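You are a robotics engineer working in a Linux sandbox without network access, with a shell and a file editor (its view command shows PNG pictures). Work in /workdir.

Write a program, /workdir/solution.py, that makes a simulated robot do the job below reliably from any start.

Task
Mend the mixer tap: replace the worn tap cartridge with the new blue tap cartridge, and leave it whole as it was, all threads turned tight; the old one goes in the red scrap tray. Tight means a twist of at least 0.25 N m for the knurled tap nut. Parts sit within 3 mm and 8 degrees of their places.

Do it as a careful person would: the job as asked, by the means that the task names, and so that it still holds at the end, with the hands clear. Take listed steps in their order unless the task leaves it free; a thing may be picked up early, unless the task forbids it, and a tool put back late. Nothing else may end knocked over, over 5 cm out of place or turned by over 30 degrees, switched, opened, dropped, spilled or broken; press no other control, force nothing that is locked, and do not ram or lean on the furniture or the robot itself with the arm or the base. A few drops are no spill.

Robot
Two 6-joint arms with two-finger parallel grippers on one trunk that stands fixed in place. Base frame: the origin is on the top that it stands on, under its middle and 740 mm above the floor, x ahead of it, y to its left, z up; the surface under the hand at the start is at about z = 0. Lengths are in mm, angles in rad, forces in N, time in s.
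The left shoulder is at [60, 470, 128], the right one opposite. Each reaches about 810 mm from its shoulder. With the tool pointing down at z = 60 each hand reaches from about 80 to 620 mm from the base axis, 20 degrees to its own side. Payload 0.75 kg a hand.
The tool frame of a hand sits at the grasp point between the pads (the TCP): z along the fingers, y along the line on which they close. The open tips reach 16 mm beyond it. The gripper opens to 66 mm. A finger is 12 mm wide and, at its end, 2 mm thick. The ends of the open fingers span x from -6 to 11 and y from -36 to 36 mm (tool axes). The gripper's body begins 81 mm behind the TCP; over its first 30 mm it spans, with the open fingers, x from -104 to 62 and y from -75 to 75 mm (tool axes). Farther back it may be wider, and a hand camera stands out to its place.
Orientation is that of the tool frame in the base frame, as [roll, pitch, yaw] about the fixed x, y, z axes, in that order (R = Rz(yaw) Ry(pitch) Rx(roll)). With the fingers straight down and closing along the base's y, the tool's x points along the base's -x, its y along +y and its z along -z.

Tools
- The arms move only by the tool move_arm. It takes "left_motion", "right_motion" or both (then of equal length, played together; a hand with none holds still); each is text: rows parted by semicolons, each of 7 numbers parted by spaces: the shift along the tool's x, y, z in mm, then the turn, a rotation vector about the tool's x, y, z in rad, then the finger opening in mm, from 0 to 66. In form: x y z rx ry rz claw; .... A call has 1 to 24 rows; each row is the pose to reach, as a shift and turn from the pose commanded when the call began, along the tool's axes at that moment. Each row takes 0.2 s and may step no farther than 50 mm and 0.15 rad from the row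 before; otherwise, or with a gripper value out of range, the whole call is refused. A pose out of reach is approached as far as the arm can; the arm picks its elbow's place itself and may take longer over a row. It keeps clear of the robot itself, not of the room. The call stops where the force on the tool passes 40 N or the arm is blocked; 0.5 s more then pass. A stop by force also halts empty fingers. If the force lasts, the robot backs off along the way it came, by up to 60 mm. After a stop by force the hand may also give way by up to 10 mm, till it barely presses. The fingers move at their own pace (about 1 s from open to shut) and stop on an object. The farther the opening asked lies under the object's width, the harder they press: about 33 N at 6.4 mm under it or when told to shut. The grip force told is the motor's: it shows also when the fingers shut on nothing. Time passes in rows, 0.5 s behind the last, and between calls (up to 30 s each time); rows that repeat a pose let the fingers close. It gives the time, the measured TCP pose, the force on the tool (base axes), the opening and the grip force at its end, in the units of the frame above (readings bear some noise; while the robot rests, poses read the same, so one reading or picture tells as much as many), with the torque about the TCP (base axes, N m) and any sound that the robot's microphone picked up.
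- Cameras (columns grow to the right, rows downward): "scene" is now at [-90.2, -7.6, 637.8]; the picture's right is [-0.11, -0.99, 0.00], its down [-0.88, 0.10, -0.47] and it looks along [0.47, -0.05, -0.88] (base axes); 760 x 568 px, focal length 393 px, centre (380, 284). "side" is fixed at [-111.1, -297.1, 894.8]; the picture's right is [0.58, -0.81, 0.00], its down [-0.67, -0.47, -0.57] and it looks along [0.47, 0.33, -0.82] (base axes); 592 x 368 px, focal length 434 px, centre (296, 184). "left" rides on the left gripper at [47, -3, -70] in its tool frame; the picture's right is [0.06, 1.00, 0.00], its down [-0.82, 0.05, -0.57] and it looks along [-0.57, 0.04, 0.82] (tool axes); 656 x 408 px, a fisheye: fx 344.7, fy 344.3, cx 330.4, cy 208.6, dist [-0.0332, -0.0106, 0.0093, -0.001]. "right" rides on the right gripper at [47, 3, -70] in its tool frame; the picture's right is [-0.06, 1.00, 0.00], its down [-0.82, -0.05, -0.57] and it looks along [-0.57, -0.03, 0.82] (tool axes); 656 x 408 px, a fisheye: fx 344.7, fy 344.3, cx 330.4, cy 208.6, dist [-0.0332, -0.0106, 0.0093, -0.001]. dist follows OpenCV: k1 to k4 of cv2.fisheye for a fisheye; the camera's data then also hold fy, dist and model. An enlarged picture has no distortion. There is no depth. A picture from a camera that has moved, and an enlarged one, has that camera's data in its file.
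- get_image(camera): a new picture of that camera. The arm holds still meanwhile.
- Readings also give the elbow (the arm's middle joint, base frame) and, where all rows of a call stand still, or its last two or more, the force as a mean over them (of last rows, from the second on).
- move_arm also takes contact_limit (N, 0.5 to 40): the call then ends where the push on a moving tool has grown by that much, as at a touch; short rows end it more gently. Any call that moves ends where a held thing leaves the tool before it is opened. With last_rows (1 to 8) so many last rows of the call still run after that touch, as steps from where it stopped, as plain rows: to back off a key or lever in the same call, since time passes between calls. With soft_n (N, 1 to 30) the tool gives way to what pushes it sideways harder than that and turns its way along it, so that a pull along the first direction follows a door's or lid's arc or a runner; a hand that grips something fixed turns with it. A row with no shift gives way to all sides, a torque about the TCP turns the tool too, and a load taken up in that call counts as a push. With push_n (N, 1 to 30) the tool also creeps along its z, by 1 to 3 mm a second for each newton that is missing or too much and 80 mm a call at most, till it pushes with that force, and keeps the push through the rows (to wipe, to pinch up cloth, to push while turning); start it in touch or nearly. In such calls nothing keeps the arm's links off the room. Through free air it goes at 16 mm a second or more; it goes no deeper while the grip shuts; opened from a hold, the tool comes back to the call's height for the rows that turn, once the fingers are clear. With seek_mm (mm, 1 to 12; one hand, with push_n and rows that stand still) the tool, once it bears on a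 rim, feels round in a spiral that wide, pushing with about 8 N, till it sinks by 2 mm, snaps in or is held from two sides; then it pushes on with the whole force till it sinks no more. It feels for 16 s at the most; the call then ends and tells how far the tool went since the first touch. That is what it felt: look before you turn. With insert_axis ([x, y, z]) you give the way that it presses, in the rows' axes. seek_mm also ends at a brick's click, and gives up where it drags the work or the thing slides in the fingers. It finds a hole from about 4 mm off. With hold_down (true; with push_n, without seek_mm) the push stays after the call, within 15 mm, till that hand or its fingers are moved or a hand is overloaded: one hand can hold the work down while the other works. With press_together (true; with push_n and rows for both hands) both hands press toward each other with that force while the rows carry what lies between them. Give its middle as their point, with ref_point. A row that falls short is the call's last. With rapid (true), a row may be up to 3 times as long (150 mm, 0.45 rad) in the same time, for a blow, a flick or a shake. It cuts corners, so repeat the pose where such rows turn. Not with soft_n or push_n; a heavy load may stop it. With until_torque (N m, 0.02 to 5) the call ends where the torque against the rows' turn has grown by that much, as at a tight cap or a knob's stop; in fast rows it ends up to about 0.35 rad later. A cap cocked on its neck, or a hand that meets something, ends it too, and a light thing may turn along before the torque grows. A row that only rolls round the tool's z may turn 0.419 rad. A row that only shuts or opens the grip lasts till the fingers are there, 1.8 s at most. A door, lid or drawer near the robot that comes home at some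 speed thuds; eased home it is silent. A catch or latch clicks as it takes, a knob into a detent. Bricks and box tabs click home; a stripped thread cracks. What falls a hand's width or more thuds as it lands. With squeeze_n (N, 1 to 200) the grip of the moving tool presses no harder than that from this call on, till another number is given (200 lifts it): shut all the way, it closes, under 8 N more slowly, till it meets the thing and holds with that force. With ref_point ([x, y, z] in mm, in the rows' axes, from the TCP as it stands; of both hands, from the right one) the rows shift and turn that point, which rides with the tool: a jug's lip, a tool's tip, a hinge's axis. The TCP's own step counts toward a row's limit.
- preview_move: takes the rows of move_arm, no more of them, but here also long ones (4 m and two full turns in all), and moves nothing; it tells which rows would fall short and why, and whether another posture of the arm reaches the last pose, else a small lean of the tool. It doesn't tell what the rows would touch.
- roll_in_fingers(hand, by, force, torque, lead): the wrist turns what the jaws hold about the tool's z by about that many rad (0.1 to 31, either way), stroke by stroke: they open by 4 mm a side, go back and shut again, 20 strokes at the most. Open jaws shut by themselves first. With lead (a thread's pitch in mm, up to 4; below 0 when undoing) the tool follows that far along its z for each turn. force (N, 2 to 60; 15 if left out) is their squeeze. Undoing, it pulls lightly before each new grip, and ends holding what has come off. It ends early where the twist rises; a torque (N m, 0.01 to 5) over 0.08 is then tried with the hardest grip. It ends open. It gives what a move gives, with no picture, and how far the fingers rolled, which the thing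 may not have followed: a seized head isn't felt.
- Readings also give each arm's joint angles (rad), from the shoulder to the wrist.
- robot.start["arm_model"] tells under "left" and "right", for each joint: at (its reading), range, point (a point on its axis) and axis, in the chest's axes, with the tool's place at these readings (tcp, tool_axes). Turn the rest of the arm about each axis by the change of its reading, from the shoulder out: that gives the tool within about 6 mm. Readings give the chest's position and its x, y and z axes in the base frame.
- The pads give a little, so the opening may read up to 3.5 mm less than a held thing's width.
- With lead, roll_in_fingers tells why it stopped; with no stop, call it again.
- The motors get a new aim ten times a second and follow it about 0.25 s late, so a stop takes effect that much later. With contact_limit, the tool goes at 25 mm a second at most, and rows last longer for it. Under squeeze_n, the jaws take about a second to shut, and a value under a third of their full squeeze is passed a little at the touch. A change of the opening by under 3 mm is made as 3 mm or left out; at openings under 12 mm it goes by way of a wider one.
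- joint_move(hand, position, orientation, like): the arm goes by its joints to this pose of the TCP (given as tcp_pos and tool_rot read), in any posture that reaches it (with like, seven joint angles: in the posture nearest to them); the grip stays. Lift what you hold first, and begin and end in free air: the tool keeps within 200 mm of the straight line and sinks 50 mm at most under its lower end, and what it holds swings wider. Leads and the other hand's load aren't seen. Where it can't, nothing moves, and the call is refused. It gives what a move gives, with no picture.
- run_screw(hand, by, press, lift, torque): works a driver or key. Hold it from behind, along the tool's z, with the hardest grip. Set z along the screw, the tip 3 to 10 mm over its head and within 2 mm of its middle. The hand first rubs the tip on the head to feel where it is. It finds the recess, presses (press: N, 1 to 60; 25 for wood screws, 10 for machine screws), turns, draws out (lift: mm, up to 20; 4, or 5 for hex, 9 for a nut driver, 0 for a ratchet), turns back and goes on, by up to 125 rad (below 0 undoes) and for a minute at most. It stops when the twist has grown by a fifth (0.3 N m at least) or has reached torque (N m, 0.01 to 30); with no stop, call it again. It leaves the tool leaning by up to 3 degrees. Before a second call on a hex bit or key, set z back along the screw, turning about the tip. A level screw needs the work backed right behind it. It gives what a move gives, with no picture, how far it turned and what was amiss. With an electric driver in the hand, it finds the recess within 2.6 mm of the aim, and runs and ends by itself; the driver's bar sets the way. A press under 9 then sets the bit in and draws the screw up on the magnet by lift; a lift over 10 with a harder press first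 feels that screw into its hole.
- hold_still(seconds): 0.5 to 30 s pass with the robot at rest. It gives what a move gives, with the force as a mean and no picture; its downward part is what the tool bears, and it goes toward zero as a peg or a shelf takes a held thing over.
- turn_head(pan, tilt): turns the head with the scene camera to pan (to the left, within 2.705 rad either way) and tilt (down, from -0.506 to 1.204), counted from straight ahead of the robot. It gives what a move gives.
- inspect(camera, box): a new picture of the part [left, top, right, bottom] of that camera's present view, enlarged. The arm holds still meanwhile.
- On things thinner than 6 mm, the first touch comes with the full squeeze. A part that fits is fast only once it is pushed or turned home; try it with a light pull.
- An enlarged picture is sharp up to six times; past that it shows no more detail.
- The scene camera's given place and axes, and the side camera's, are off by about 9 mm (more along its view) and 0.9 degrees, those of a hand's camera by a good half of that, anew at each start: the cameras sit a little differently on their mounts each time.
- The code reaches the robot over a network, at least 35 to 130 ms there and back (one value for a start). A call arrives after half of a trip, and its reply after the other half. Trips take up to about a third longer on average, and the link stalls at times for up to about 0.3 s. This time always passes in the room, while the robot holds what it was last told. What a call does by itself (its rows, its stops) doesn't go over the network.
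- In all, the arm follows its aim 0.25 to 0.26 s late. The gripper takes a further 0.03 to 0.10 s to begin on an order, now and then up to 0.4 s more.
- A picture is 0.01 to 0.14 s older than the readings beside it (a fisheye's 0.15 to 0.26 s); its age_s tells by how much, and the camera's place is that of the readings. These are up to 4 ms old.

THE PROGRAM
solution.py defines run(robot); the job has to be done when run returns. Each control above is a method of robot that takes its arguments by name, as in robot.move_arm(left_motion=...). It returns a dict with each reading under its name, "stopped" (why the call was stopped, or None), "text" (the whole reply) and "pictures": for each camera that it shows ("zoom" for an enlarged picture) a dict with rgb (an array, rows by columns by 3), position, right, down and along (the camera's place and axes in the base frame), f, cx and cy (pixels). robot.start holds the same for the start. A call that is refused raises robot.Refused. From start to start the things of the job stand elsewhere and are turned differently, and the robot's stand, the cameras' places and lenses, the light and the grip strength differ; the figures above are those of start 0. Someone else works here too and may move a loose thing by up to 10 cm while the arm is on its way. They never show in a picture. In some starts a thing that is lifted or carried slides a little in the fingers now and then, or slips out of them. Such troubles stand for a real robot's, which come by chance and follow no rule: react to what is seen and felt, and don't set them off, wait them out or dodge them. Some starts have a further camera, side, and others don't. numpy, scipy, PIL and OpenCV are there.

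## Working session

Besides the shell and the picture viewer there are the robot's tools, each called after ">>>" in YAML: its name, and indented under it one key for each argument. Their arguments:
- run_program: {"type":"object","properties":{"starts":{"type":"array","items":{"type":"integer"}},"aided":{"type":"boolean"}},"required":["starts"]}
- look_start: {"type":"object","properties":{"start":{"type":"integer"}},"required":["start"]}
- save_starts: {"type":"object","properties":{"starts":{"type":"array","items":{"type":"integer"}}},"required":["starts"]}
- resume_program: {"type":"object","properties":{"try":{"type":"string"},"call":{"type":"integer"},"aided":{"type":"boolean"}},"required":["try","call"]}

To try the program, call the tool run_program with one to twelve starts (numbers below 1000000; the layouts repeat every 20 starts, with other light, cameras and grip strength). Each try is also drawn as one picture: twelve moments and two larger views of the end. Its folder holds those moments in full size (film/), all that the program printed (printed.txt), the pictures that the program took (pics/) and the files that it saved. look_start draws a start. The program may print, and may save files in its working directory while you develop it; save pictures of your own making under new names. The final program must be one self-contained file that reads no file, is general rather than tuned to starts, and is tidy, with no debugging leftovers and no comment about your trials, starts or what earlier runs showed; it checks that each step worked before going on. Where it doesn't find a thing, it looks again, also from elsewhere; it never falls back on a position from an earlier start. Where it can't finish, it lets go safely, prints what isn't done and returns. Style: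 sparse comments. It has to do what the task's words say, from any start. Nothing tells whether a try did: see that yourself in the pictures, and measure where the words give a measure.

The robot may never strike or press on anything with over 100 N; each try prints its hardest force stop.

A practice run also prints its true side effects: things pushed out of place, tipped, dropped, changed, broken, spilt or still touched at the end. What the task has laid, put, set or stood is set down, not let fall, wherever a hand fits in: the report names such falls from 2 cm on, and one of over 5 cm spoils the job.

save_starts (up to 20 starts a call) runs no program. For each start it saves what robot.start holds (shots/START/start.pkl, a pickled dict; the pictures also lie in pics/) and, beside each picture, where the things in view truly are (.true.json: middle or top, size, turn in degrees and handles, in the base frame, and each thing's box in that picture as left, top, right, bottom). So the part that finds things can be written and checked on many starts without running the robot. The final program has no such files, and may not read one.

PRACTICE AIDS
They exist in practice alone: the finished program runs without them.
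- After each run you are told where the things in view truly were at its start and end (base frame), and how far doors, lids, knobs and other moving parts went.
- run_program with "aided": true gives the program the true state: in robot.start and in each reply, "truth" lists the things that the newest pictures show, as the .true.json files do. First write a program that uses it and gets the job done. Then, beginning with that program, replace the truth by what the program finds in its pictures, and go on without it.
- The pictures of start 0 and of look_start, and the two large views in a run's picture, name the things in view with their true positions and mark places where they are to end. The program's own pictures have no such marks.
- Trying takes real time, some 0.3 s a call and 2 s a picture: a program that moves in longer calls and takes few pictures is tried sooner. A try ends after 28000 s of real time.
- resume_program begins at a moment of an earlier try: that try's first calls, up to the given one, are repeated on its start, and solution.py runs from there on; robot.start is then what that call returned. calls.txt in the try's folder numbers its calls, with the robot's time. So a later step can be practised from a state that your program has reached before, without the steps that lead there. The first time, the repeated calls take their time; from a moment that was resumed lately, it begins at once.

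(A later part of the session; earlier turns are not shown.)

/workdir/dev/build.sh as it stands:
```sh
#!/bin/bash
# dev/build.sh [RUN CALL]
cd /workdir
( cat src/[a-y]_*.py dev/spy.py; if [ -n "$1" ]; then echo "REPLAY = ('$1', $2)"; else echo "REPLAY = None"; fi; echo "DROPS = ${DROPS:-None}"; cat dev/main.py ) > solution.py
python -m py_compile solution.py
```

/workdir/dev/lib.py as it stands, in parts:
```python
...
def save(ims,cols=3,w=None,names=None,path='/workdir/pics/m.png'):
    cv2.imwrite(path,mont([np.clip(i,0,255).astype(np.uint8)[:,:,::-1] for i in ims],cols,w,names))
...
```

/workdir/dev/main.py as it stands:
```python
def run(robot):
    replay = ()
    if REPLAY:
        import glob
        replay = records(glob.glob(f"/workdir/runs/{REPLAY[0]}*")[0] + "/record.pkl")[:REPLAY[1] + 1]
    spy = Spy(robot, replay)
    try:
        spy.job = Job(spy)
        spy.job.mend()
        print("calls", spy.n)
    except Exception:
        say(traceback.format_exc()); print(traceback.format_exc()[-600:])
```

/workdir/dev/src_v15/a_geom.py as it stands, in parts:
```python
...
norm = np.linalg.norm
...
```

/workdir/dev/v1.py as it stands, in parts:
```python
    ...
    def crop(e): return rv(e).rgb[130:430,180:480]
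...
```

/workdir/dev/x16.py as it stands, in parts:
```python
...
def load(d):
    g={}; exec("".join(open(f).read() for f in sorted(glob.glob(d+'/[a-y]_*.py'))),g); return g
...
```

>>> run_program:
  starts: [300,301,302,303,304,305,306,307,308,309]

```text
start 300: the program ran to its end; ended at 579 s after 497 calls; force stops 0; side effects: none; picture: runs/050_start300/film.png
truly, at the start (base frame, mm): blue tap cartridge middle [213.0, -172.0, 40.0], turned -172.0 degrees; chrome dome middle [350.0, -150.0, 131.0], turned -90.0 degrees; mixer lever middle [316.0, -150.0, 178.0], turned -90.0 degrees; red scrap tray top [320.0, 180.0, 4.0], turned -90.0 degrees; red scrap tray middle [320.0, 180.0, 13.0], turned -90.0 degrees
truly, at the end (base frame, mm): blue tap cartridge middle [349.0, -150.0, 140.0], turned -90.0 degrees; chrome dome middle [350.0, -151.0, 131.0], turned -90.0 degrees; mixer lever middle [316.0, -150.0, 178.0], turned -90.0 degrees; worn tap cartridge middle [309.0, 191.0, 44.0], turned -90.0 degrees; red scrap tray top [320.0, 180.0, 4.0], turned -90.0 degrees; red scrap tray middle [320.0, 180.0, 13.0], turned -90.0 degrees
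The tap is mended and the worn cartridge is in the tray.

start 301: the program ran to its end; ended at 570 s after 456 calls; force stops 0; side effects: none; picture: runs/050_start301/film.png
truly, at the start (base frame, mm): blue tap cartridge middle [260.0, -246.0, 40.0], turned 42.0 degrees; chrome dome middle [300.0, -100.0, 131.0], turned -90.0 degrees; mixer lever middle [266.0, -100.0, 178.0], turned -90.0 degrees; red scrap tray top [270.0, 230.0, 4.0], turned -90.0 degrees; mixer tap leaflet middle [497.0, 7.0, 133.0], turned -94.0 degrees; red scrap tray middle [270.0, 230.0, 13.0], turned -90.0 degrees
truly, at the end (base frame, mm): blue tap cartridge middle [298.0, -100.0, 140.0], turned -89.0 degrees; chrome dome middle [300.0, -99.0, 131.0], turned -89.0 degrees; mixer lever middle [266.0, -100.0, 178.0], turned -90.0 degrees; worn tap cartridge middle [258.0, 239.0, 44.0], turned -89.0 degrees; red scrap tray top [270.0, 230.0, 4.0], turned -90.0 degrees; red scrap tray middle [270.0, 230.0, 13.0], turned -90.0 degrees
The tap is mended and the worn cartridge is in the tray.

start 302: the program ran to its end; ended at 652 s after 534 calls; force stops 0; side effects: none; picture: runs/050_start302/film.png
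truly, at the start (base frame, mm): blue tap cartridge middle [174.0, -222.0, 40.0], turned 169.0 degrees; chrome dome middle [200.0, -100.0, 131.0], turned -90.0 degrees; mixer lever middle [166.0, -100.0, 178.0], turned -90.0 degrees; red scrap tray top [170.0, 230.0, 4.0], turned -90.0 degrees; mixer tap leaflet middle [433.0, -46.0, 133.0], turned -93.0 degrees; red scrap tray middle [170.0, 230.0, 13.0], turned -90.0 degrees
truly, at the end (base frame, mm): blue tap cartridge middle [198.0, -99.0, 140.0], turned -90.0 degrees; chrome dome middle [201.0, -99.0, 131.0], turned -90.0 degrees; mixer lever middle [166.0, -100.0, 178.0], turned -89.0 degrees; worn tap cartridge middle [153.0, 245.0, 44.0], turned -91.0 degrees; red scrap tray top [170.0, 230.0, 4.0], turned -90.0 degrees; red scrap tray middle [170.0, 230.0, 13.0], turned -90.0 degrees
The tap is mended and the worn cartridge is in the tray.

start 303: the program ran to its end; ended at 824 s after 635 calls; force stops 0; side effects: none; picture: runs/050_start303/film.png
truly, at the start (base frame, mm): blue tap cartridge middle [104.0, -254.0, 40.0], turned -64.0 degrees; chrome dome middle [250.0, -50.0, 131.0], turned -90.0 degrees; mixer lever middle [216.0, -50.0, 178.0], turned -90.0 degrees; red scrap tray top [220.0, 280.0, 4.0], turned -90.0 degrees; mixer tap leaflet middle [471.0, -128.0, 133.0], turned -103.0 degrees; red scrap tray middle [220.0, 280.0, 13.0], turned -90.0 degrees
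truly, at the end (base frame, mm): blue tap cartridge middle [248.0, -50.0, 140.0], turned -88.0 degrees; chrome dome middle [251.0, -50.0, 131.0], turned -90.0 degrees; mixer lever middle [216.0, -50.0, 178.0], turned -89.0 degrees; worn tap cartridge middle [206.0, 291.0, 44.0], turned -90.0 degrees; red scrap tray top [220.0, 280.0, 4.0], turned -90.0 degrees; red scrap tray middle [220.0, 280.0, 13.0], turned -90.0 degrees; mixer tap leaflet middle [471.0, -128.0, 133.0], turned -103.0 degrees
The tap is mended and the worn cartridge is in the tray.

start 304: the program ran to its end; ended at 682 s after 543 calls; force stops 0; side effects: none; picture: runs/050_start304/film.png
truly, at the start (base frame, mm): blue tap cartridge middle [119.0, -328.0, 40.0], turned -171.0 degrees; chrome dome middle [250.0, -50.0, 131.0], turned -90.0 degrees; mixer lever middle [215.0, -50.0, 178.0], turned -90.0 degrees; red scrap tray top [220.0, 280.0, 4.0], turned -90.0 degrees; mixer tap leaflet middle [470.0, 3.0, 133.0], turned -88.0 degrees; red scrap tray middle [220.0, 280.0, 13.0], turned -90.0 degrees
truly, at the end (base frame, mm): blue tap cartridge middle [248.0, -50.0, 140.0], turned -89.0 degrees; chrome dome middle [250.0, -50.0, 131.0], turned -90.0 degrees; mixer lever middle [215.0, -50.0, 178.0], turned -90.0 degrees; worn tap cartridge middle [212.0, 291.0, 44.0], turned -90.0 degrees; red scrap tray top [220.0, 280.0, 4.0], turned -90.0 degrees; red scrap tray middle [220.0, 280.0, 13.0], turned -90.0 degrees
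The tap is mended and the worn cartridge is in the tray.

start 305: the program ran to its end; ended at 848 s after 640 calls; force stops 1, the hardest at 40 N; side effects: none; picture: runs/050_start305/film.png
truly, at the start (base frame, mm): blue tap cartridge middle [127.0, -115.0, 40.0], turned 137.0 degrees; chrome dome middle [250.0, -150.0, 131.0], turned -90.0 degrees; mixer lever middle [216.0, -150.0, 178.0], turned -90.0 degrees; red scrap tray top [220.0, 180.0, 4.0], turned -90.0 degrees; mixer tap leaflet middle [474.0, -280.0, 133.0], turned -100.0 degrees; red scrap tray middle [220.0, 180.0, 13.0], turned -90.0 degrees
truly, at the end (base frame, mm): blue tap cartridge middle [248.0, -150.0, 140.0], turned -93.0 degrees; chrome dome middle [250.0, -150.0, 131.0], turned -90.0 degrees; mixer lever middle [216.0, -150.0, 178.0], turned -89.0 degrees; worn tap cartridge middle [218.0, 197.0, 44.0], turned -90.0 degrees; red scrap tray top [220.0, 180.0, 4.0], turned -90.0 degrees; mixer tap leaflet middle [474.0, -280.0, 133.0], turned -100.0 degrees; red scrap tray middle [220.0, 180.0, 13.0], turned -90.0 degrees
The tap is mended and the worn cartridge is in the tray.

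start 306: the program ran to its end; ended at 659 s after 522 calls; force stops 0; side effects: none; picture: runs/050_start306/film.png
truly, at the start (base frame, mm): blue tap cartridge middle [178.0, -224.0, 40.0], turned -26.0 degrees; chrome dome middle [200.0, -100.0, 131.0], turned -90.0 degrees; mixer lever middle [166.0, -100.0, 178.0], turned -90.0 degrees; red scrap tray top [170.0, 230.0, 4.0], turned -90.0 degrees; mixer tap leaflet middle [428.0, -59.0, 133.0], turned -83.0 degrees; red scrap tray middle [170.0, 230.0, 13.0], turned -90.0 degrees
truly, at the end (base frame, mm): blue tap cartridge middle [198.0, -100.0, 140.0], turned -89.0 degrees; chrome dome middle [200.0, -100.0, 131.0], turned -90.0 degrees; mixer lever middle [166.0, -100.0, 178.0], turned -90.0 degrees; worn tap cartridge middle [157.0, 240.0, 44.0], turned -91.0 degrees; red scrap tray top [170.0, 230.0, 4.0], turned -90.0 degrees; red scrap tray middle [170.0, 230.0, 13.0], turned -90.0 degrees; mixer tap leaflet middle [428.0, -59.0, 133.0], turned -83.0 degrees
The tap is mended and the worn cartridge is in the tray.

start 307: the program ran to its end; ended at 547 s after 480 calls; force stops 0; side effects: none; picture: runs/050_start307/film.png
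truly, at the start (base frame, mm): blue tap cartridge middle [55.0, -275.0, 40.0], turned -77.0 degrees; chrome dome middle [200.0, -100.0, 131.0], turned -90.0 degrees; mixer lever middle [166.0, -100.0, 178.0], turned -90.0 degrees; red scrap tray top [170.0, 230.0, 4.0], turned -90.0 degrees; red scrap tray middle [170.0, 230.0, 13.0], turned -90.0 degrees
truly, at the end (base frame, mm): blue tap cartridge middle [198.0, -100.0, 140.0], turned -90.0 degrees; chrome dome middle [199.0, -100.0, 131.0], turned -90.0 degrees; mixer lever middle [166.0, -100.0, 178.0], turned -90.0 degrees; worn tap cartridge middle [153.0, 233.0, 44.0], turned -90.0 degrees; red scrap tray top [170.0, 230.0, 4.0], turned -90.0 degrees; red scrap tray middle [170.0, 230.0, 13.0], turned -90.0 degrees
The tap is mended and the worn cartridge is in the tray.

start 308: the program ran to its end; ended at 593 s after 495 calls; force stops 0; side effects: none; picture: runs/050_start308/film.png
truly, at the start (base frame, mm): blue tap cartridge middle [232.0, -306.0, 40.0], turned -105.0 degrees; chrome dome middle [250.0, -50.0, 131.0], turned -90.0 degrees; mixer lever middle [216.0, -50.0, 178.0], turned -90.0 degrees; red scrap tray top [220.0, 280.0, 4.0], turned -90.0 degrees; mixer tap leaflet middle [511.0, -173.0, 133.0], turned -95.0 degrees; red scrap tray middle [220.0, 280.0, 13.0], turned -90.0 degrees
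truly, at the end (base frame, mm): blue tap cartridge middle [248.0, -50.0, 140.0], turned -89.0 degrees; chrome dome middle [250.0, -50.0, 131.0], turned -90.0 degrees; mixer lever middle [216.0, -50.0, 178.0], turned -90.0 degrees; worn tap cartridge middle [204.0, 291.0, 44.0], turned -89.0 degrees; red scrap tray top [220.0, 280.0, 4.0], turned -90.0 degrees; red scrap tray middle [220.0, 280.0, 13.0], turned -90.0 degrees; mixer tap leaflet middle [511.0, -173.0, 133.0], turned -95.0 degrees
The tap is mended and the worn cartridge is in the tray.

start 309: the program ran to its end; ended at 555 s after 456 calls; force stops 0; side effects: none; picture: runs/050_start309/film.png
truly, at the start (base frame, mm): blue tap cartridge middle [240.0, -188.0, 40.0], turned 80.0 degrees; chrome dome middle [250.0, -50.0, 131.0], turned -90.0 degrees; mixer lever middle [216.0, -50.0, 178.0], turned -90.0 degrees; red scrap tray top [220.0, 280.0, 4.0], turned -90.0 degrees; mixer tap leaflet middle [496.0, 47.0, 133.0], turned -109.0 degrees; red scrap tray middle [220.0, 280.0, 13.0], turned -90.0 degrees
truly, at the end (base frame, mm): blue tap cartridge middle [248.0, -50.0, 140.0], turned -91.0 degrees; chrome dome middle [250.0, -50.0, 131.0], turned -91.0 degrees; mixer lever middle [216.0, -49.0, 178.0], turned -91.0 degrees; worn tap cartridge middle [207.0, 284.0, 44.0], turned -90.0 degrees; red scrap tray top [220.0, 280.0, 4.0], turned -90.0 degrees; red scrap tray middle [220.0, 280.0, 13.0], turned -90.0 degrees
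The tap is mended and the worn cartridge is in the tray.
```

```bash
cd /workdir; ls runs/050_start305 runs/050_start305/film; ls runs/050_start305/pics | wc -l; ls runs/050_start305/pics | sed -n 1,6p; head -5 runs/050_start305/calls.txt; cat runs/050_start305/printed.txt; grep -v -E "move_arm$|inspect$|get_image$|turn_head$|hold_still$|preview_move$" runs/050_start305/calls.txt | head
```

```text
runs/050_start305:
calls.txt
film
film.png
pics
printed.txt
solution.py

runs/050_start305/film:
00_0s.png
01_29s.png
02_53s.png
03_96s.png
04_145s.png
05_204s.png
06_317s.png
07_387s.png
08_468s.png
09_580s.png
10_680s.png
11_848s.png
258
000_left.json
000_left.png
000_right.json
000_right.png
000_scene.json
000_scene.png
1 1.5 s move_arm
2 1.6 s inspect
3 4.1 s move_arm
4 4.2 s inspect
5 6.0 s turn_head
The tap is mended and the worn cartridge is in the tray.
```

View /workdir/runs/050_start305/film.png

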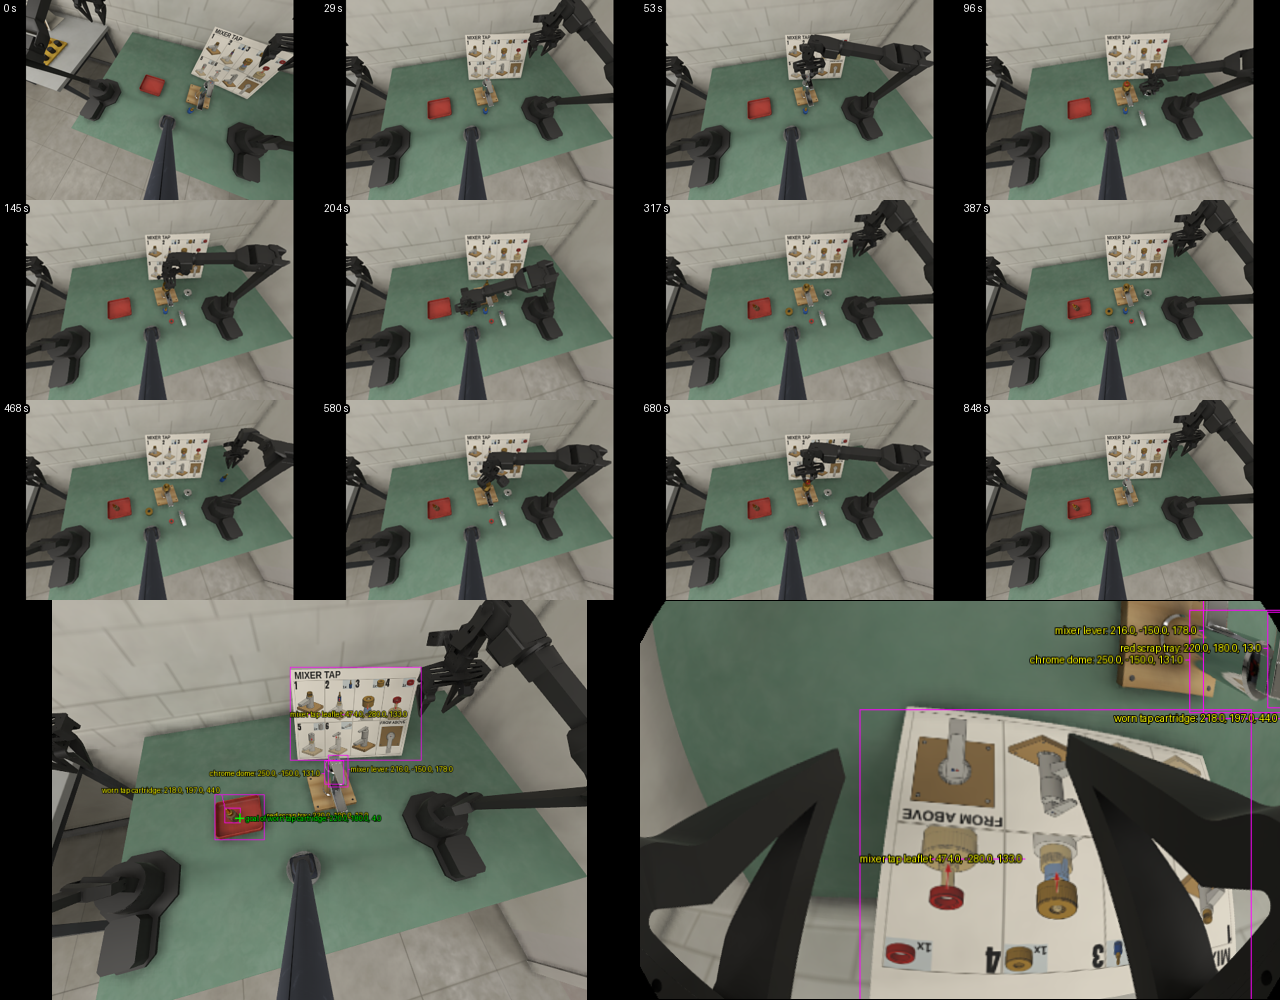

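```bash
cd /workdir; ls runs/050_start305/pics | grep png | sed -n '8,14p'; cat runs/050_start305/pics/$(ls runs/050_start305/pics | grep json | sed -n 30p) | head -c 600; echo; awk '$2>280 && $2<520 {printf "%s:%s:%s ", $1,$2,substr($4,1,4)}' runs/050_start305/calls.txt | fold -w 230 | head -20
```

```text
009_zoom.png
011_zoom.png
016_scene.png
019_scene.png
022_scene.png
025_scene.png
028_scene.png
{"position": [-93.3, -16.9, 636.7], "right": [-0.2462, -0.9692, 0.0], "down": [-0.8642, 0.2195, -0.4528], "along": [0.4388, -0.1115, -0.8916], "f": 289.0, "cx": 380.0, "cy": 284.0, "age_s": 0.119}
218:282.0:move 219:282.4:prev 220:282.6:prev 221:286.2:move 222:287.1:move 223:287.2:insp 224:289.0:move 225:291.1:move 226:291.5:prev 227:291.6:prev 228:295.9:move 229:298.5:move 230:298.6:insp 231:300.8:move 232:301.6:move 233:3
02.5:move 234:303.3:move 235:304.1:move 236:304.2:insp 237:305.7:move 238:306.5:move 239:307.3:move 240:308.2:move 241:308.3:insp 242:309.6:move 243:311.6:move 244:316.9:move 245:318.0:turn 246:319.1:hold 247:319.2:get_ 248:319.5:
insp 249:324.4:insp 250:330.0:insp 251:335.0:insp 252:339.9:insp 253:344.4:insp 254:350.0:turn 255:351.1:hold 256:351.2:get_ 257:351.6:prev 258:351.9:prev 259:356.2:move 260:360.3:move 261:361.1:move 262:361.2:insp 263:362.8:move 
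264:363.7:move 265:364.5:move 266:365.3:move 267:365.4:insp 268:366.8:move 269:367.6:move 270:368.4:move 271:369.3:move 272:370.1:move 273:370.9:move 274:371.7:move 275:372.6:move 276:373.3:move 277:374.3:move 278:376.4:move 279:3
80.6:move 280:384.9:move 281:386.1:turn 282:387.2:hold 283:387.3:get_ 284:387.6:insp 285:398.0:insp 286:402.6:insp 287:407.4:insp 288:412.1:insp 289:416.8:insp 290:422.3:turn 291:423.4:hold 292:423.6:get_ 293:424.0:prev 294:424.1:
prev 295:428.4:move 296:429.2:move 297:429.3:insp 298:430.9:move 299:431.7:move 300:432.6:move 301:432.7:insp 302:434.9:move 303:435.8:move 304:436.6:move 305:437.4:move 306:438.2:move 307:438.4:insp 308:439.4:move 309:440.9:move 
310:443.3:move 311:443.4:insp 312:443.9:get_ 313:448.6:move 314:452.4:move 315:452.5:insp 316:453.7:move 317:454.5:move 318:456.1:move 319:457.8:move 320:459.0:move 321:461.6:move 322:462.0:prev 323:462.1:prev 324:465.3:move 325:4
66.1:move 326:466.3:insp 327:467.9:move 328:469.9:move 329:470.4:prev 330:470.5:prev 331:475.6:move 332:476.4:move 333:476.5:insp 334:478.9:move 335:479.8:move 336:480.7:move 337:481.6:move 338:482.4:move 339:482.5:insp 340:483.9:
move 341:484.8:move 342:485.6:move 343:486.4:move 344:487.2:move 345:488.1:move 346:488.9:move 347:489.7:move 348:489.9:insp 349:491.1:move 350:491.9:move 351:493.3:move 352:495.2:move 353:495.3:insp 354:500.6:move 355:500.8:insp 
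356:501.9:move 357:502.8:move 358:503.6:move 359:504.4:move 360:505.3:move 361:506.1:move 362:506.2:insp 363:507.4:move 364:508.2:move 365:509.1:move 366:510.9:move 367:512.8:move 368:514.6:move 369:514.7:insp 370:517.0:move 371:5
18.0:move 
```

```bash
cd /workdir; cat > dev/sheet.py <<'EOF'
import sys,glob,os
from PIL import Image, ImageDraw
d,out=sys.argv[1],sys.argv[2]; ns=[int(a) for a in sys.argv[3:]]
W,H,C=400,220,4
S=Image.new('RGB',(W*C,H*((len(ns)+C-1)//C)))
for i,n in enumerate(ns):
    f=glob.glob(f'{d}/pics/{n:03d}_*.png')
    if not f: continue
    im=Image.open(f[0]).convert('RGB'); im.thumbnail((W,H)); ImageDraw.Draw(im).text((3,3),str(n),fill='yellow'); S.paste(im,(W*(i%C),H*(i//C)))
S.save(out)
EOF
python dev/sheet.py runs/050_start305 /tmp/s305.png 223 230 236 241 248 262 267 284 297 301 307 311 315 326 333 339
```

```text
(no output)
```

View /tmp/s305.png

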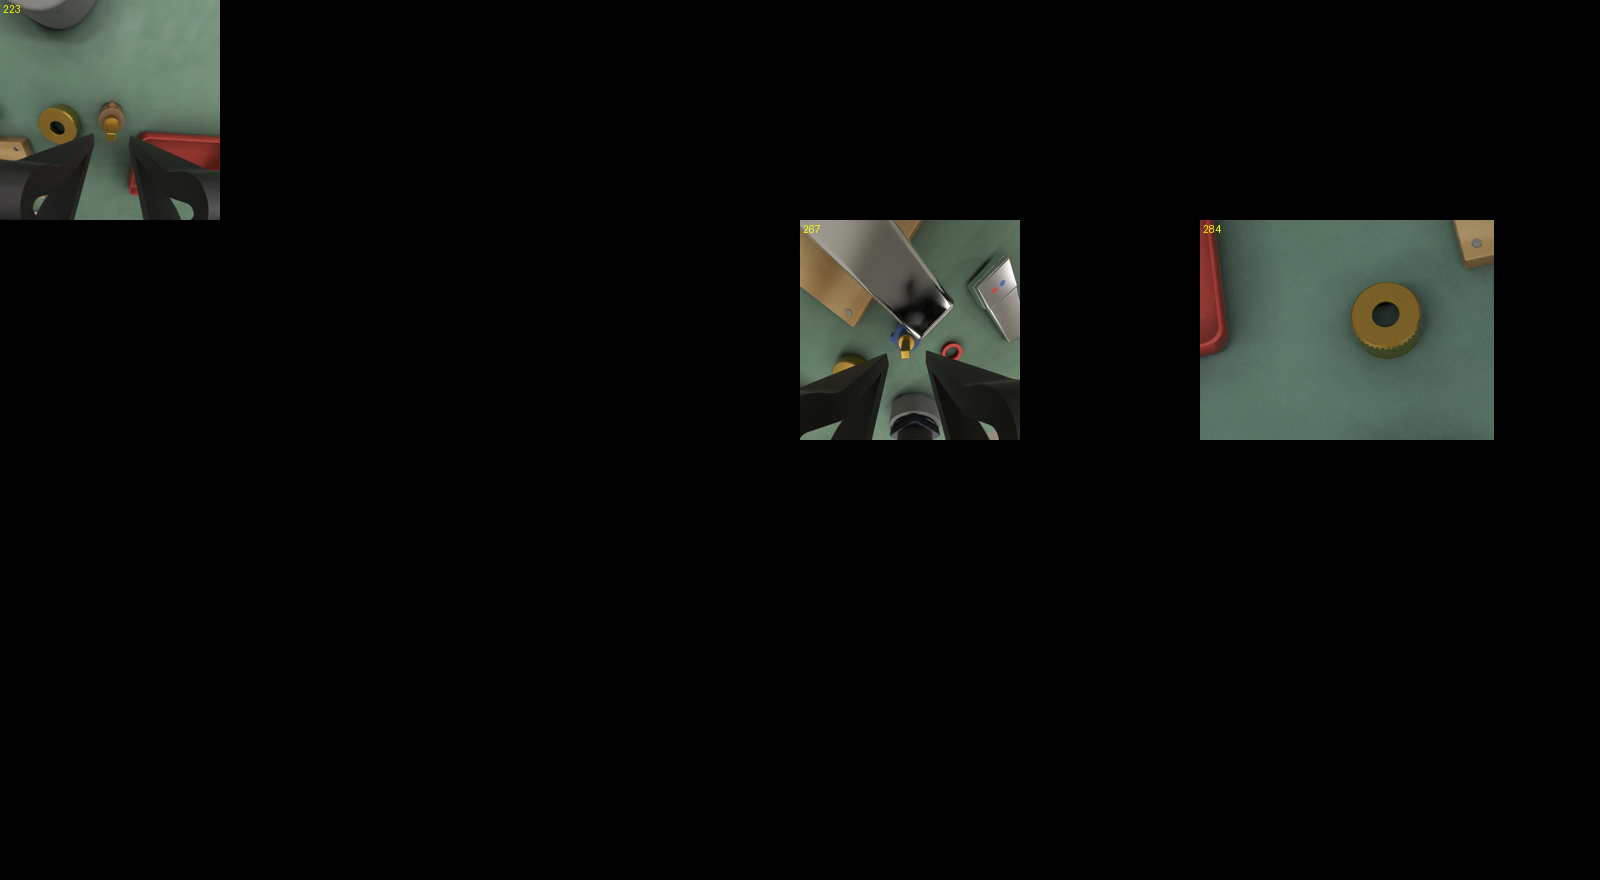

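```bash
cd /workdir; ns=$(ls runs/050_start305/pics | grep zoom.png | cut -d_ -f1 | awk '$1+0>=228 && $1+0<=350 {printf "%d ",$1}'); echo $ns; python dev/sheet.py runs/050_start305 /tmp/s305.png $(echo $ns | cut -d' ' -f1-28)
```

```text
232 235 237 246 253 261 267 272 280 281 282 283 284 286 295 300 318 319 320 321 322 324 332 336 342 346 350
```

View /tmp/s305.png

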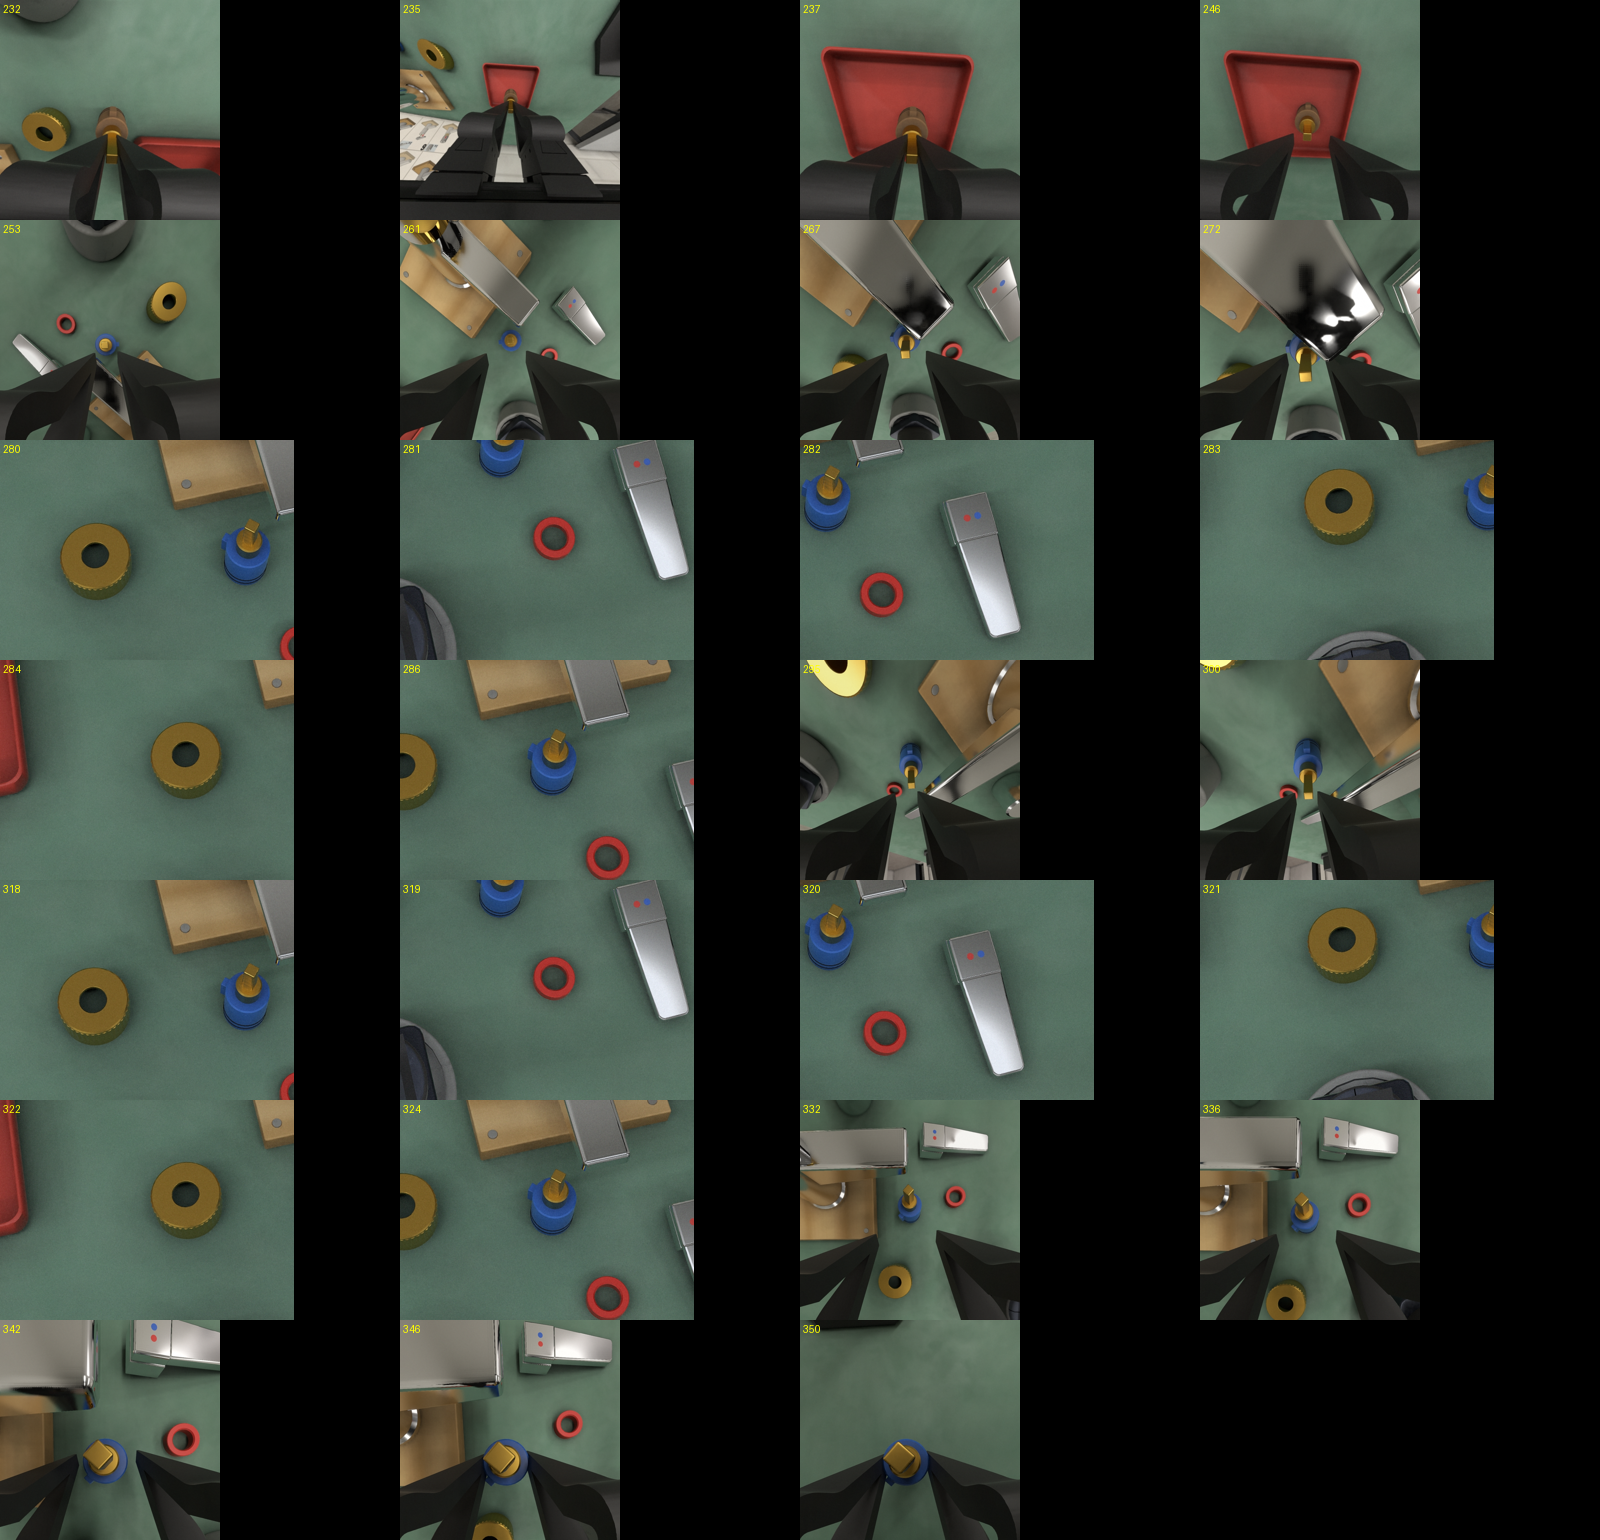

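View /workdir/runs/050_start303/film.png

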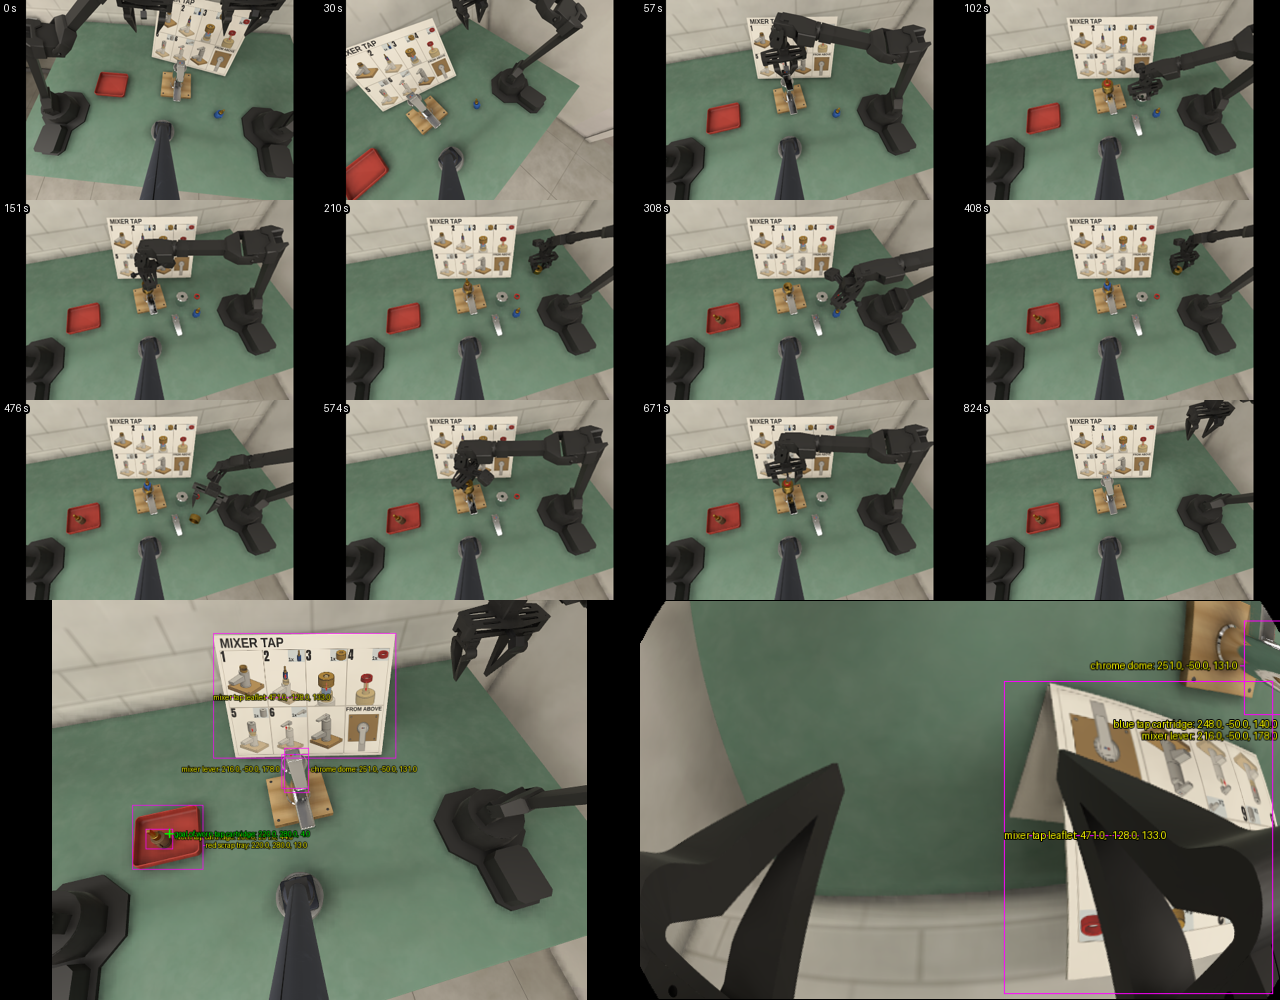

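```bash
cd /workdir; dev/build.sh
```

```text
(no output)
```

>>> run_program:
  starts: [303,305]
  aided: true

```text
start 303: the program ran to its end; ended at 606 s after 476 calls; force stops 0; side effects: none; picture: runs/051_start303/film.png
truly, at the start (base frame, mm): blue tap cartridge middle [104.0, -254.0, 40.0], turned -64.0 degrees; chrome dome middle [250.0, -50.0, 131.0], turned -90.0 degrees; mixer lever middle [216.0, -50.0, 178.0], turned -90.0 degrees; red scrap tray top [220.0, 280.0, 4.0], turned -90.0 degrees; mixer tap leaflet middle [471.0, -128.0, 133.0], turned -103.0 degrees; red scrap tray middle [220.0, 280.0, 13.0], turned -90.0 degrees
truly, at the end (base frame, mm): blue tap cartridge middle [248.0, -50.0, 140.0], turned -90.0 degrees; chrome dome middle [250.0, -50.0, 131.0], turned -89.0 degrees; mixer lever middle [216.0, -50.0, 178.0], turned -90.0 degrees; worn tap cartridge middle [210.0, 297.0, 44.0], turned -90.0 degrees; red scrap tray top [220.0, 280.0, 4.0], turned -90.0 degrees; red scrap tray middle [220.0, 280.0, 13.0], turned -90.0 degrees; mixer tap leaflet middle [471.0, -128.0, 133.0], turned -103.0 degrees
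The tap is mended and the worn cartridge is in the tray.
calls 476

start 305: the program ran to its end; ended at 690 s after 527 calls; force stops 0; side effects: none; picture: runs/051_start305/film.png
truly, at the start (base frame, mm): blue tap cartridge middle [127.0, -115.0, 40.0], turned 137.0 degrees; chrome dome middle [250.0, -150.0, 131.0], turned -90.0 degrees; mixer lever middle [216.0, -150.0, 178.0], turned -90.0 degrees; red scrap tray top [220.0, 180.0, 4.0], turned -90.0 degrees; mixer tap leaflet middle [474.0, -280.0, 133.0], turned -100.0 degrees; red scrap tray middle [220.0, 180.0, 13.0], turned -90.0 degrees
truly, at the end (base frame, mm): blue tap cartridge middle [248.0, -150.0, 140.0], turned -89.0 degrees; chrome dome middle [250.0, -149.0, 131.0], turned -89.0 degrees; mixer lever middle [216.0, -150.0, 178.0], turned -90.0 degrees; worn tap cartridge middle [212.0, 189.0, 44.0], turned -91.0 degrees; red scrap tray top [220.0, 180.0, 4.0], turned -90.0 degrees; mixer tap leaflet middle [474.0, -280.0, 133.0], turned -100.0 degrees; red scrap tray middle [220.0, 180.0, 13.0], turned -90.0 degrees
The tap is mended and the worn cartridge is in the tray.
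calls 527
```

```bash
cd /workdir; cp dev/final_v15.py solution.py; ns=$(ls runs/050_start303/pics | grep zoom.png | cut -d_ -f1 | awk '$1+0>=325 && $1+0<=470 {printf "%d ",$1}'); echo $ns; sed -i 's/W,H,C=400,220,4/W,H,C=260,260,6/' dev/sheet.py; python dev/sheet.py runs/050_start303 /tmp/s303.png $(echo $ns | cut -d' ' -f1-30); grep -E "^(!|PUT|   grasp|   on table blue|lug)" runs/051_start305/log.txt | cut -c1-170 | head -30
```

```text
327 331 336 343 346 355 364 369 374 377 381 392 398 403 406 410 424 429 435 440 443 455 460
   grasp left [0.0 0.0 0.0 | 0.0 0.0 0.0] 0 0 30
PUT ON blue cartridge
   grasp right [0.0 0.0 0.0 | 0.0 0.0 180.0] 0 0 17.0
   on table blue cartridge [125.4 -119.6 0.0 | 0.1 0.1 135.9] 0.77 TRUE c=127 -116 40 foot=0 yaw=-133 tilt=0
lug [0.03 0.97 0.03 0.04]
   grasp right [0.0 0.0 0.0 | 0.0 0.0 -90.0] 0 0 30
   on table blue cartridge [125.8 -122.9 0.8 | 0.1 0.2 -135.0] 0.58 TRUE c=127 -116 40 foot=0 yaw=-133 tilt=0
lug [0.95 0.03 0.03 0.03]
   on table blue cartridge [125.2 -122.3 -3.4 | 0.8 0.2 -133.4] 0.68 TRUE c=127 -116 40 foot=0 yaw=-133 tilt=0
   on table blue cartridge [126.5 -122.0 -3.0 | 1.0 0.2 -134.3] 0.0 TRUE c=127 -116 40 foot=0 yaw=-133 tilt=0
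   grasp right [-23.1 23.1 -23.1 | 21.2 -21.2 -45.0] 0 0 46.0
   on table blue cartridge [125.2 -121.9 -0.4 | -0.1 1.4 138.8] 0.65 TRUE c=127 -116 40 foot=0 yaw=-133 tilt=0
   on table blue cartridge [126.7 -122.0 -1.1 | -0.4 1.0 138.7] 0.73 TRUE c=127 -116 40 foot=0 yaw=-133 tilt=0
   on table blue cartridge [127.7 -121.8 -1.3 | -0.0 0.3 135.6] 0.82 TRUE c=127 -116 40 foot=0 yaw=-133 tilt=0
   grasp right [0.0 0.0 0.0 | 0.0 0.0 0.0] 0 0 30
   on table blue cartridge [287.2 -614.2 1.5 | -0.1 -1.4 -3.7] 0.6 TRUE c=278 -625 40 foot=0 yaw=90 tilt=0
lug [0.04 0.9  0.02 0.02]
   grasp right [0.0 0.0 0.0 | 0.0 0.0 0.0] 0 0 30
   on table blue cartridge [284.4 -616.1 -0.1 | 0.2 -0.3 88.4] 0.57 TRUE c=278 -625 40 foot=0 yaw=90 tilt=0
lug [0.94 0.03 0.02 0.03]
   on table blue cartridge [286.0 -614.0 -2.5 | 0.5 -2.2 88.2] 0.76 TRUE c=278 -625 40 foot=0 yaw=90 tilt=0
   on table blue cartridge [286.5 -614.7 -1.9 | 0.4 -2.3 88.2] 0.85 TRUE c=278 -625 40 foot=0 yaw=90 tilt=0
PUT ON nut
   grasp right [0.0 0.0 0.0 | 0.0 0.0 0.0] 0 0 65.0
PUT ON ring
   grasp right [0.0 0.0 0.0 | 0.0 0.0 0.0] 0 0 45.0
PUT ON dome
   grasp right [0.0 0.0 0.0 | 0.0 0.0 0.0] 0 0 66
PUT ON lever
   grasp right [0.0 0.0 0.0 | -0.0 0.0 0.0] 0 0 46.0
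```

View /tmp/s303.png

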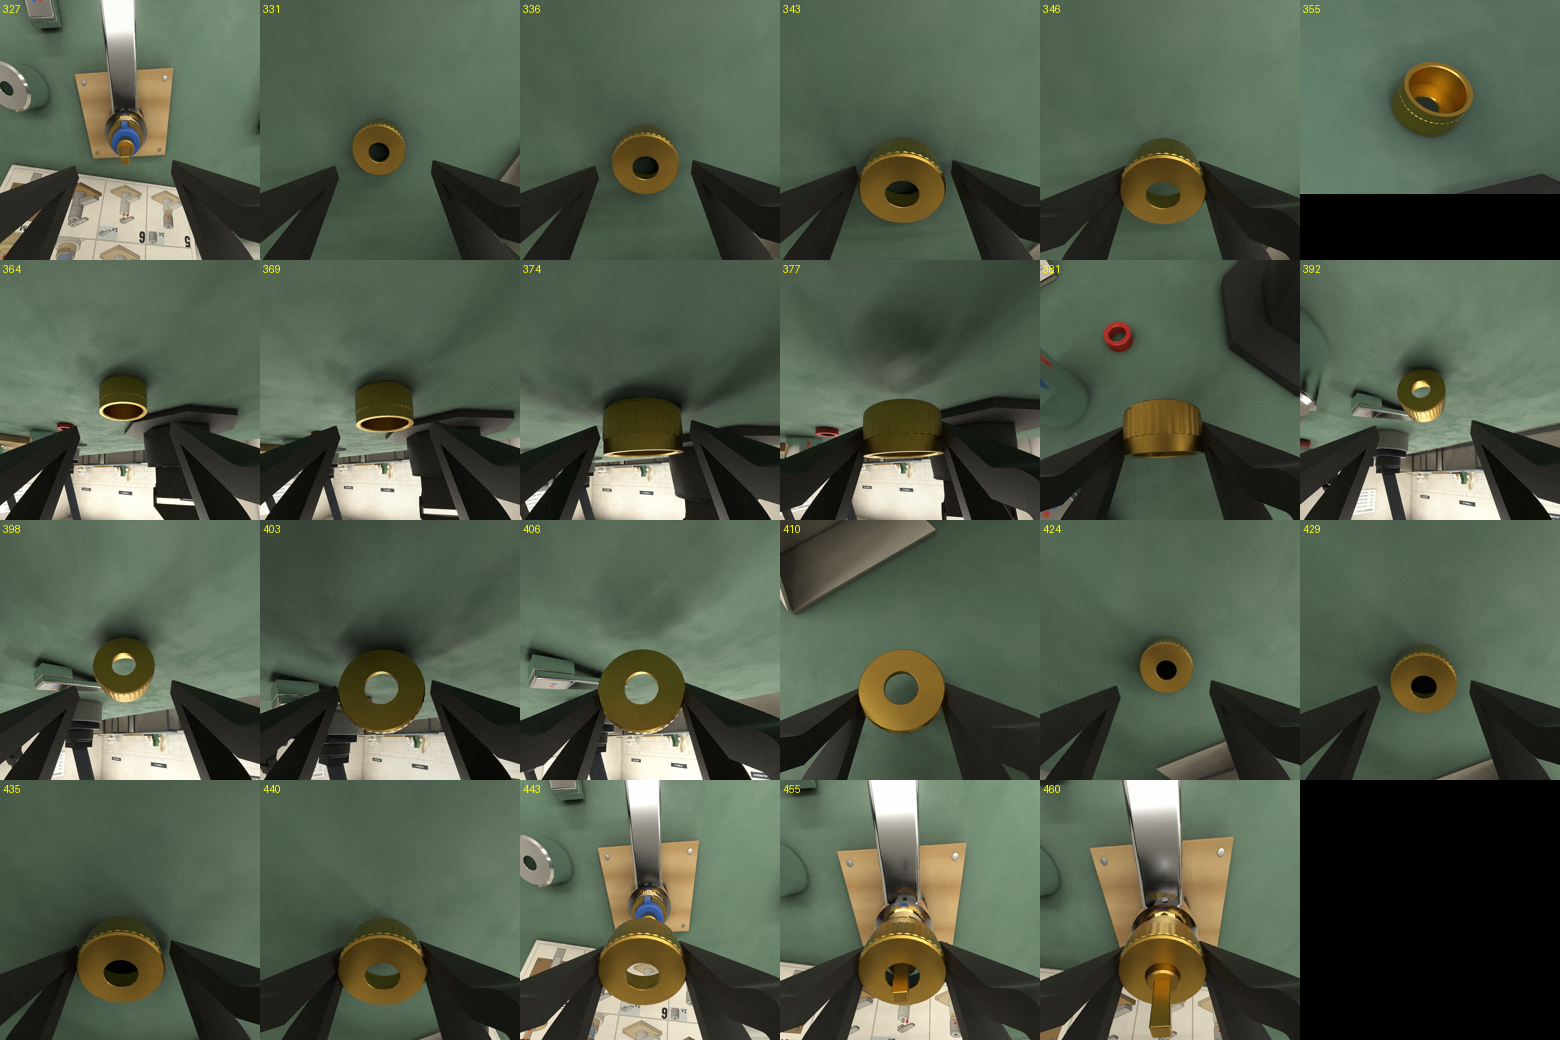

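```bash
cd /workdir; cat > dev/hidden.py <<'EOF'
# for each run: the last hand picture in which the ring is seen on the tap, and the last picture of all
import sys,glob,json,numpy as np
from PIL import Image, ImageDraw
ds=sorted(glob.glob('/workdir/runs/'+sys.argv[1]+'*')); W=260
S=Image.new('RGB',(W*6,W*((len(ds)+2)//3)))
for i,d in enumerate(ds):
    fs=sorted(glob.glob(d+'/pics/*_zoom.png'),key=lambda f:int(f.split('/')[-1].split('_')[0]))
    end=np.array(json.load(open(fs[-1][:-3]+'json'))['position']); pick=None
    for f in fs[::-1]:
        p=np.array(json.load(open(f[:-3]+'json'))['position'])
        if np.linalg.norm((p-end)[:2])>25: continue
        a=np.array(Image.open(f).convert('RGB').resize((200,200))).astype(int)[90:150,75:125]
        if ((a[...,0]>1.9*a[...,1])&(a[...,0]>90)).sum()>40: pick=f; break
    for k,f in enumerate((pick,fs[-1])):
        if f:
            im=Image.open(f).convert('RGB'); w,h=im.size; im=im.crop((int(w*.22),int(h*.25),int(w*.78),int(h*.81))).resize((W,W))
            ImageDraw.Draw(im).text((3,3),d[-3:]+' '+f.split('/')[-1][:4],fill='yellow'); S.paste(im,(W*(2*(i%3)+k),W*(i//3)))
S.save('/tmp/hidden.png')
EOF
python dev/hidden.py 050; for r in 038 043; do echo $r $(grep -h -c "slipped" runs/$r*/log.txt); done
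```

```text
038 0 0 0 0 0 0 0 0 0 0 0 0
043 0 0 0 0 0 0 0 0 0 0 0 0
```

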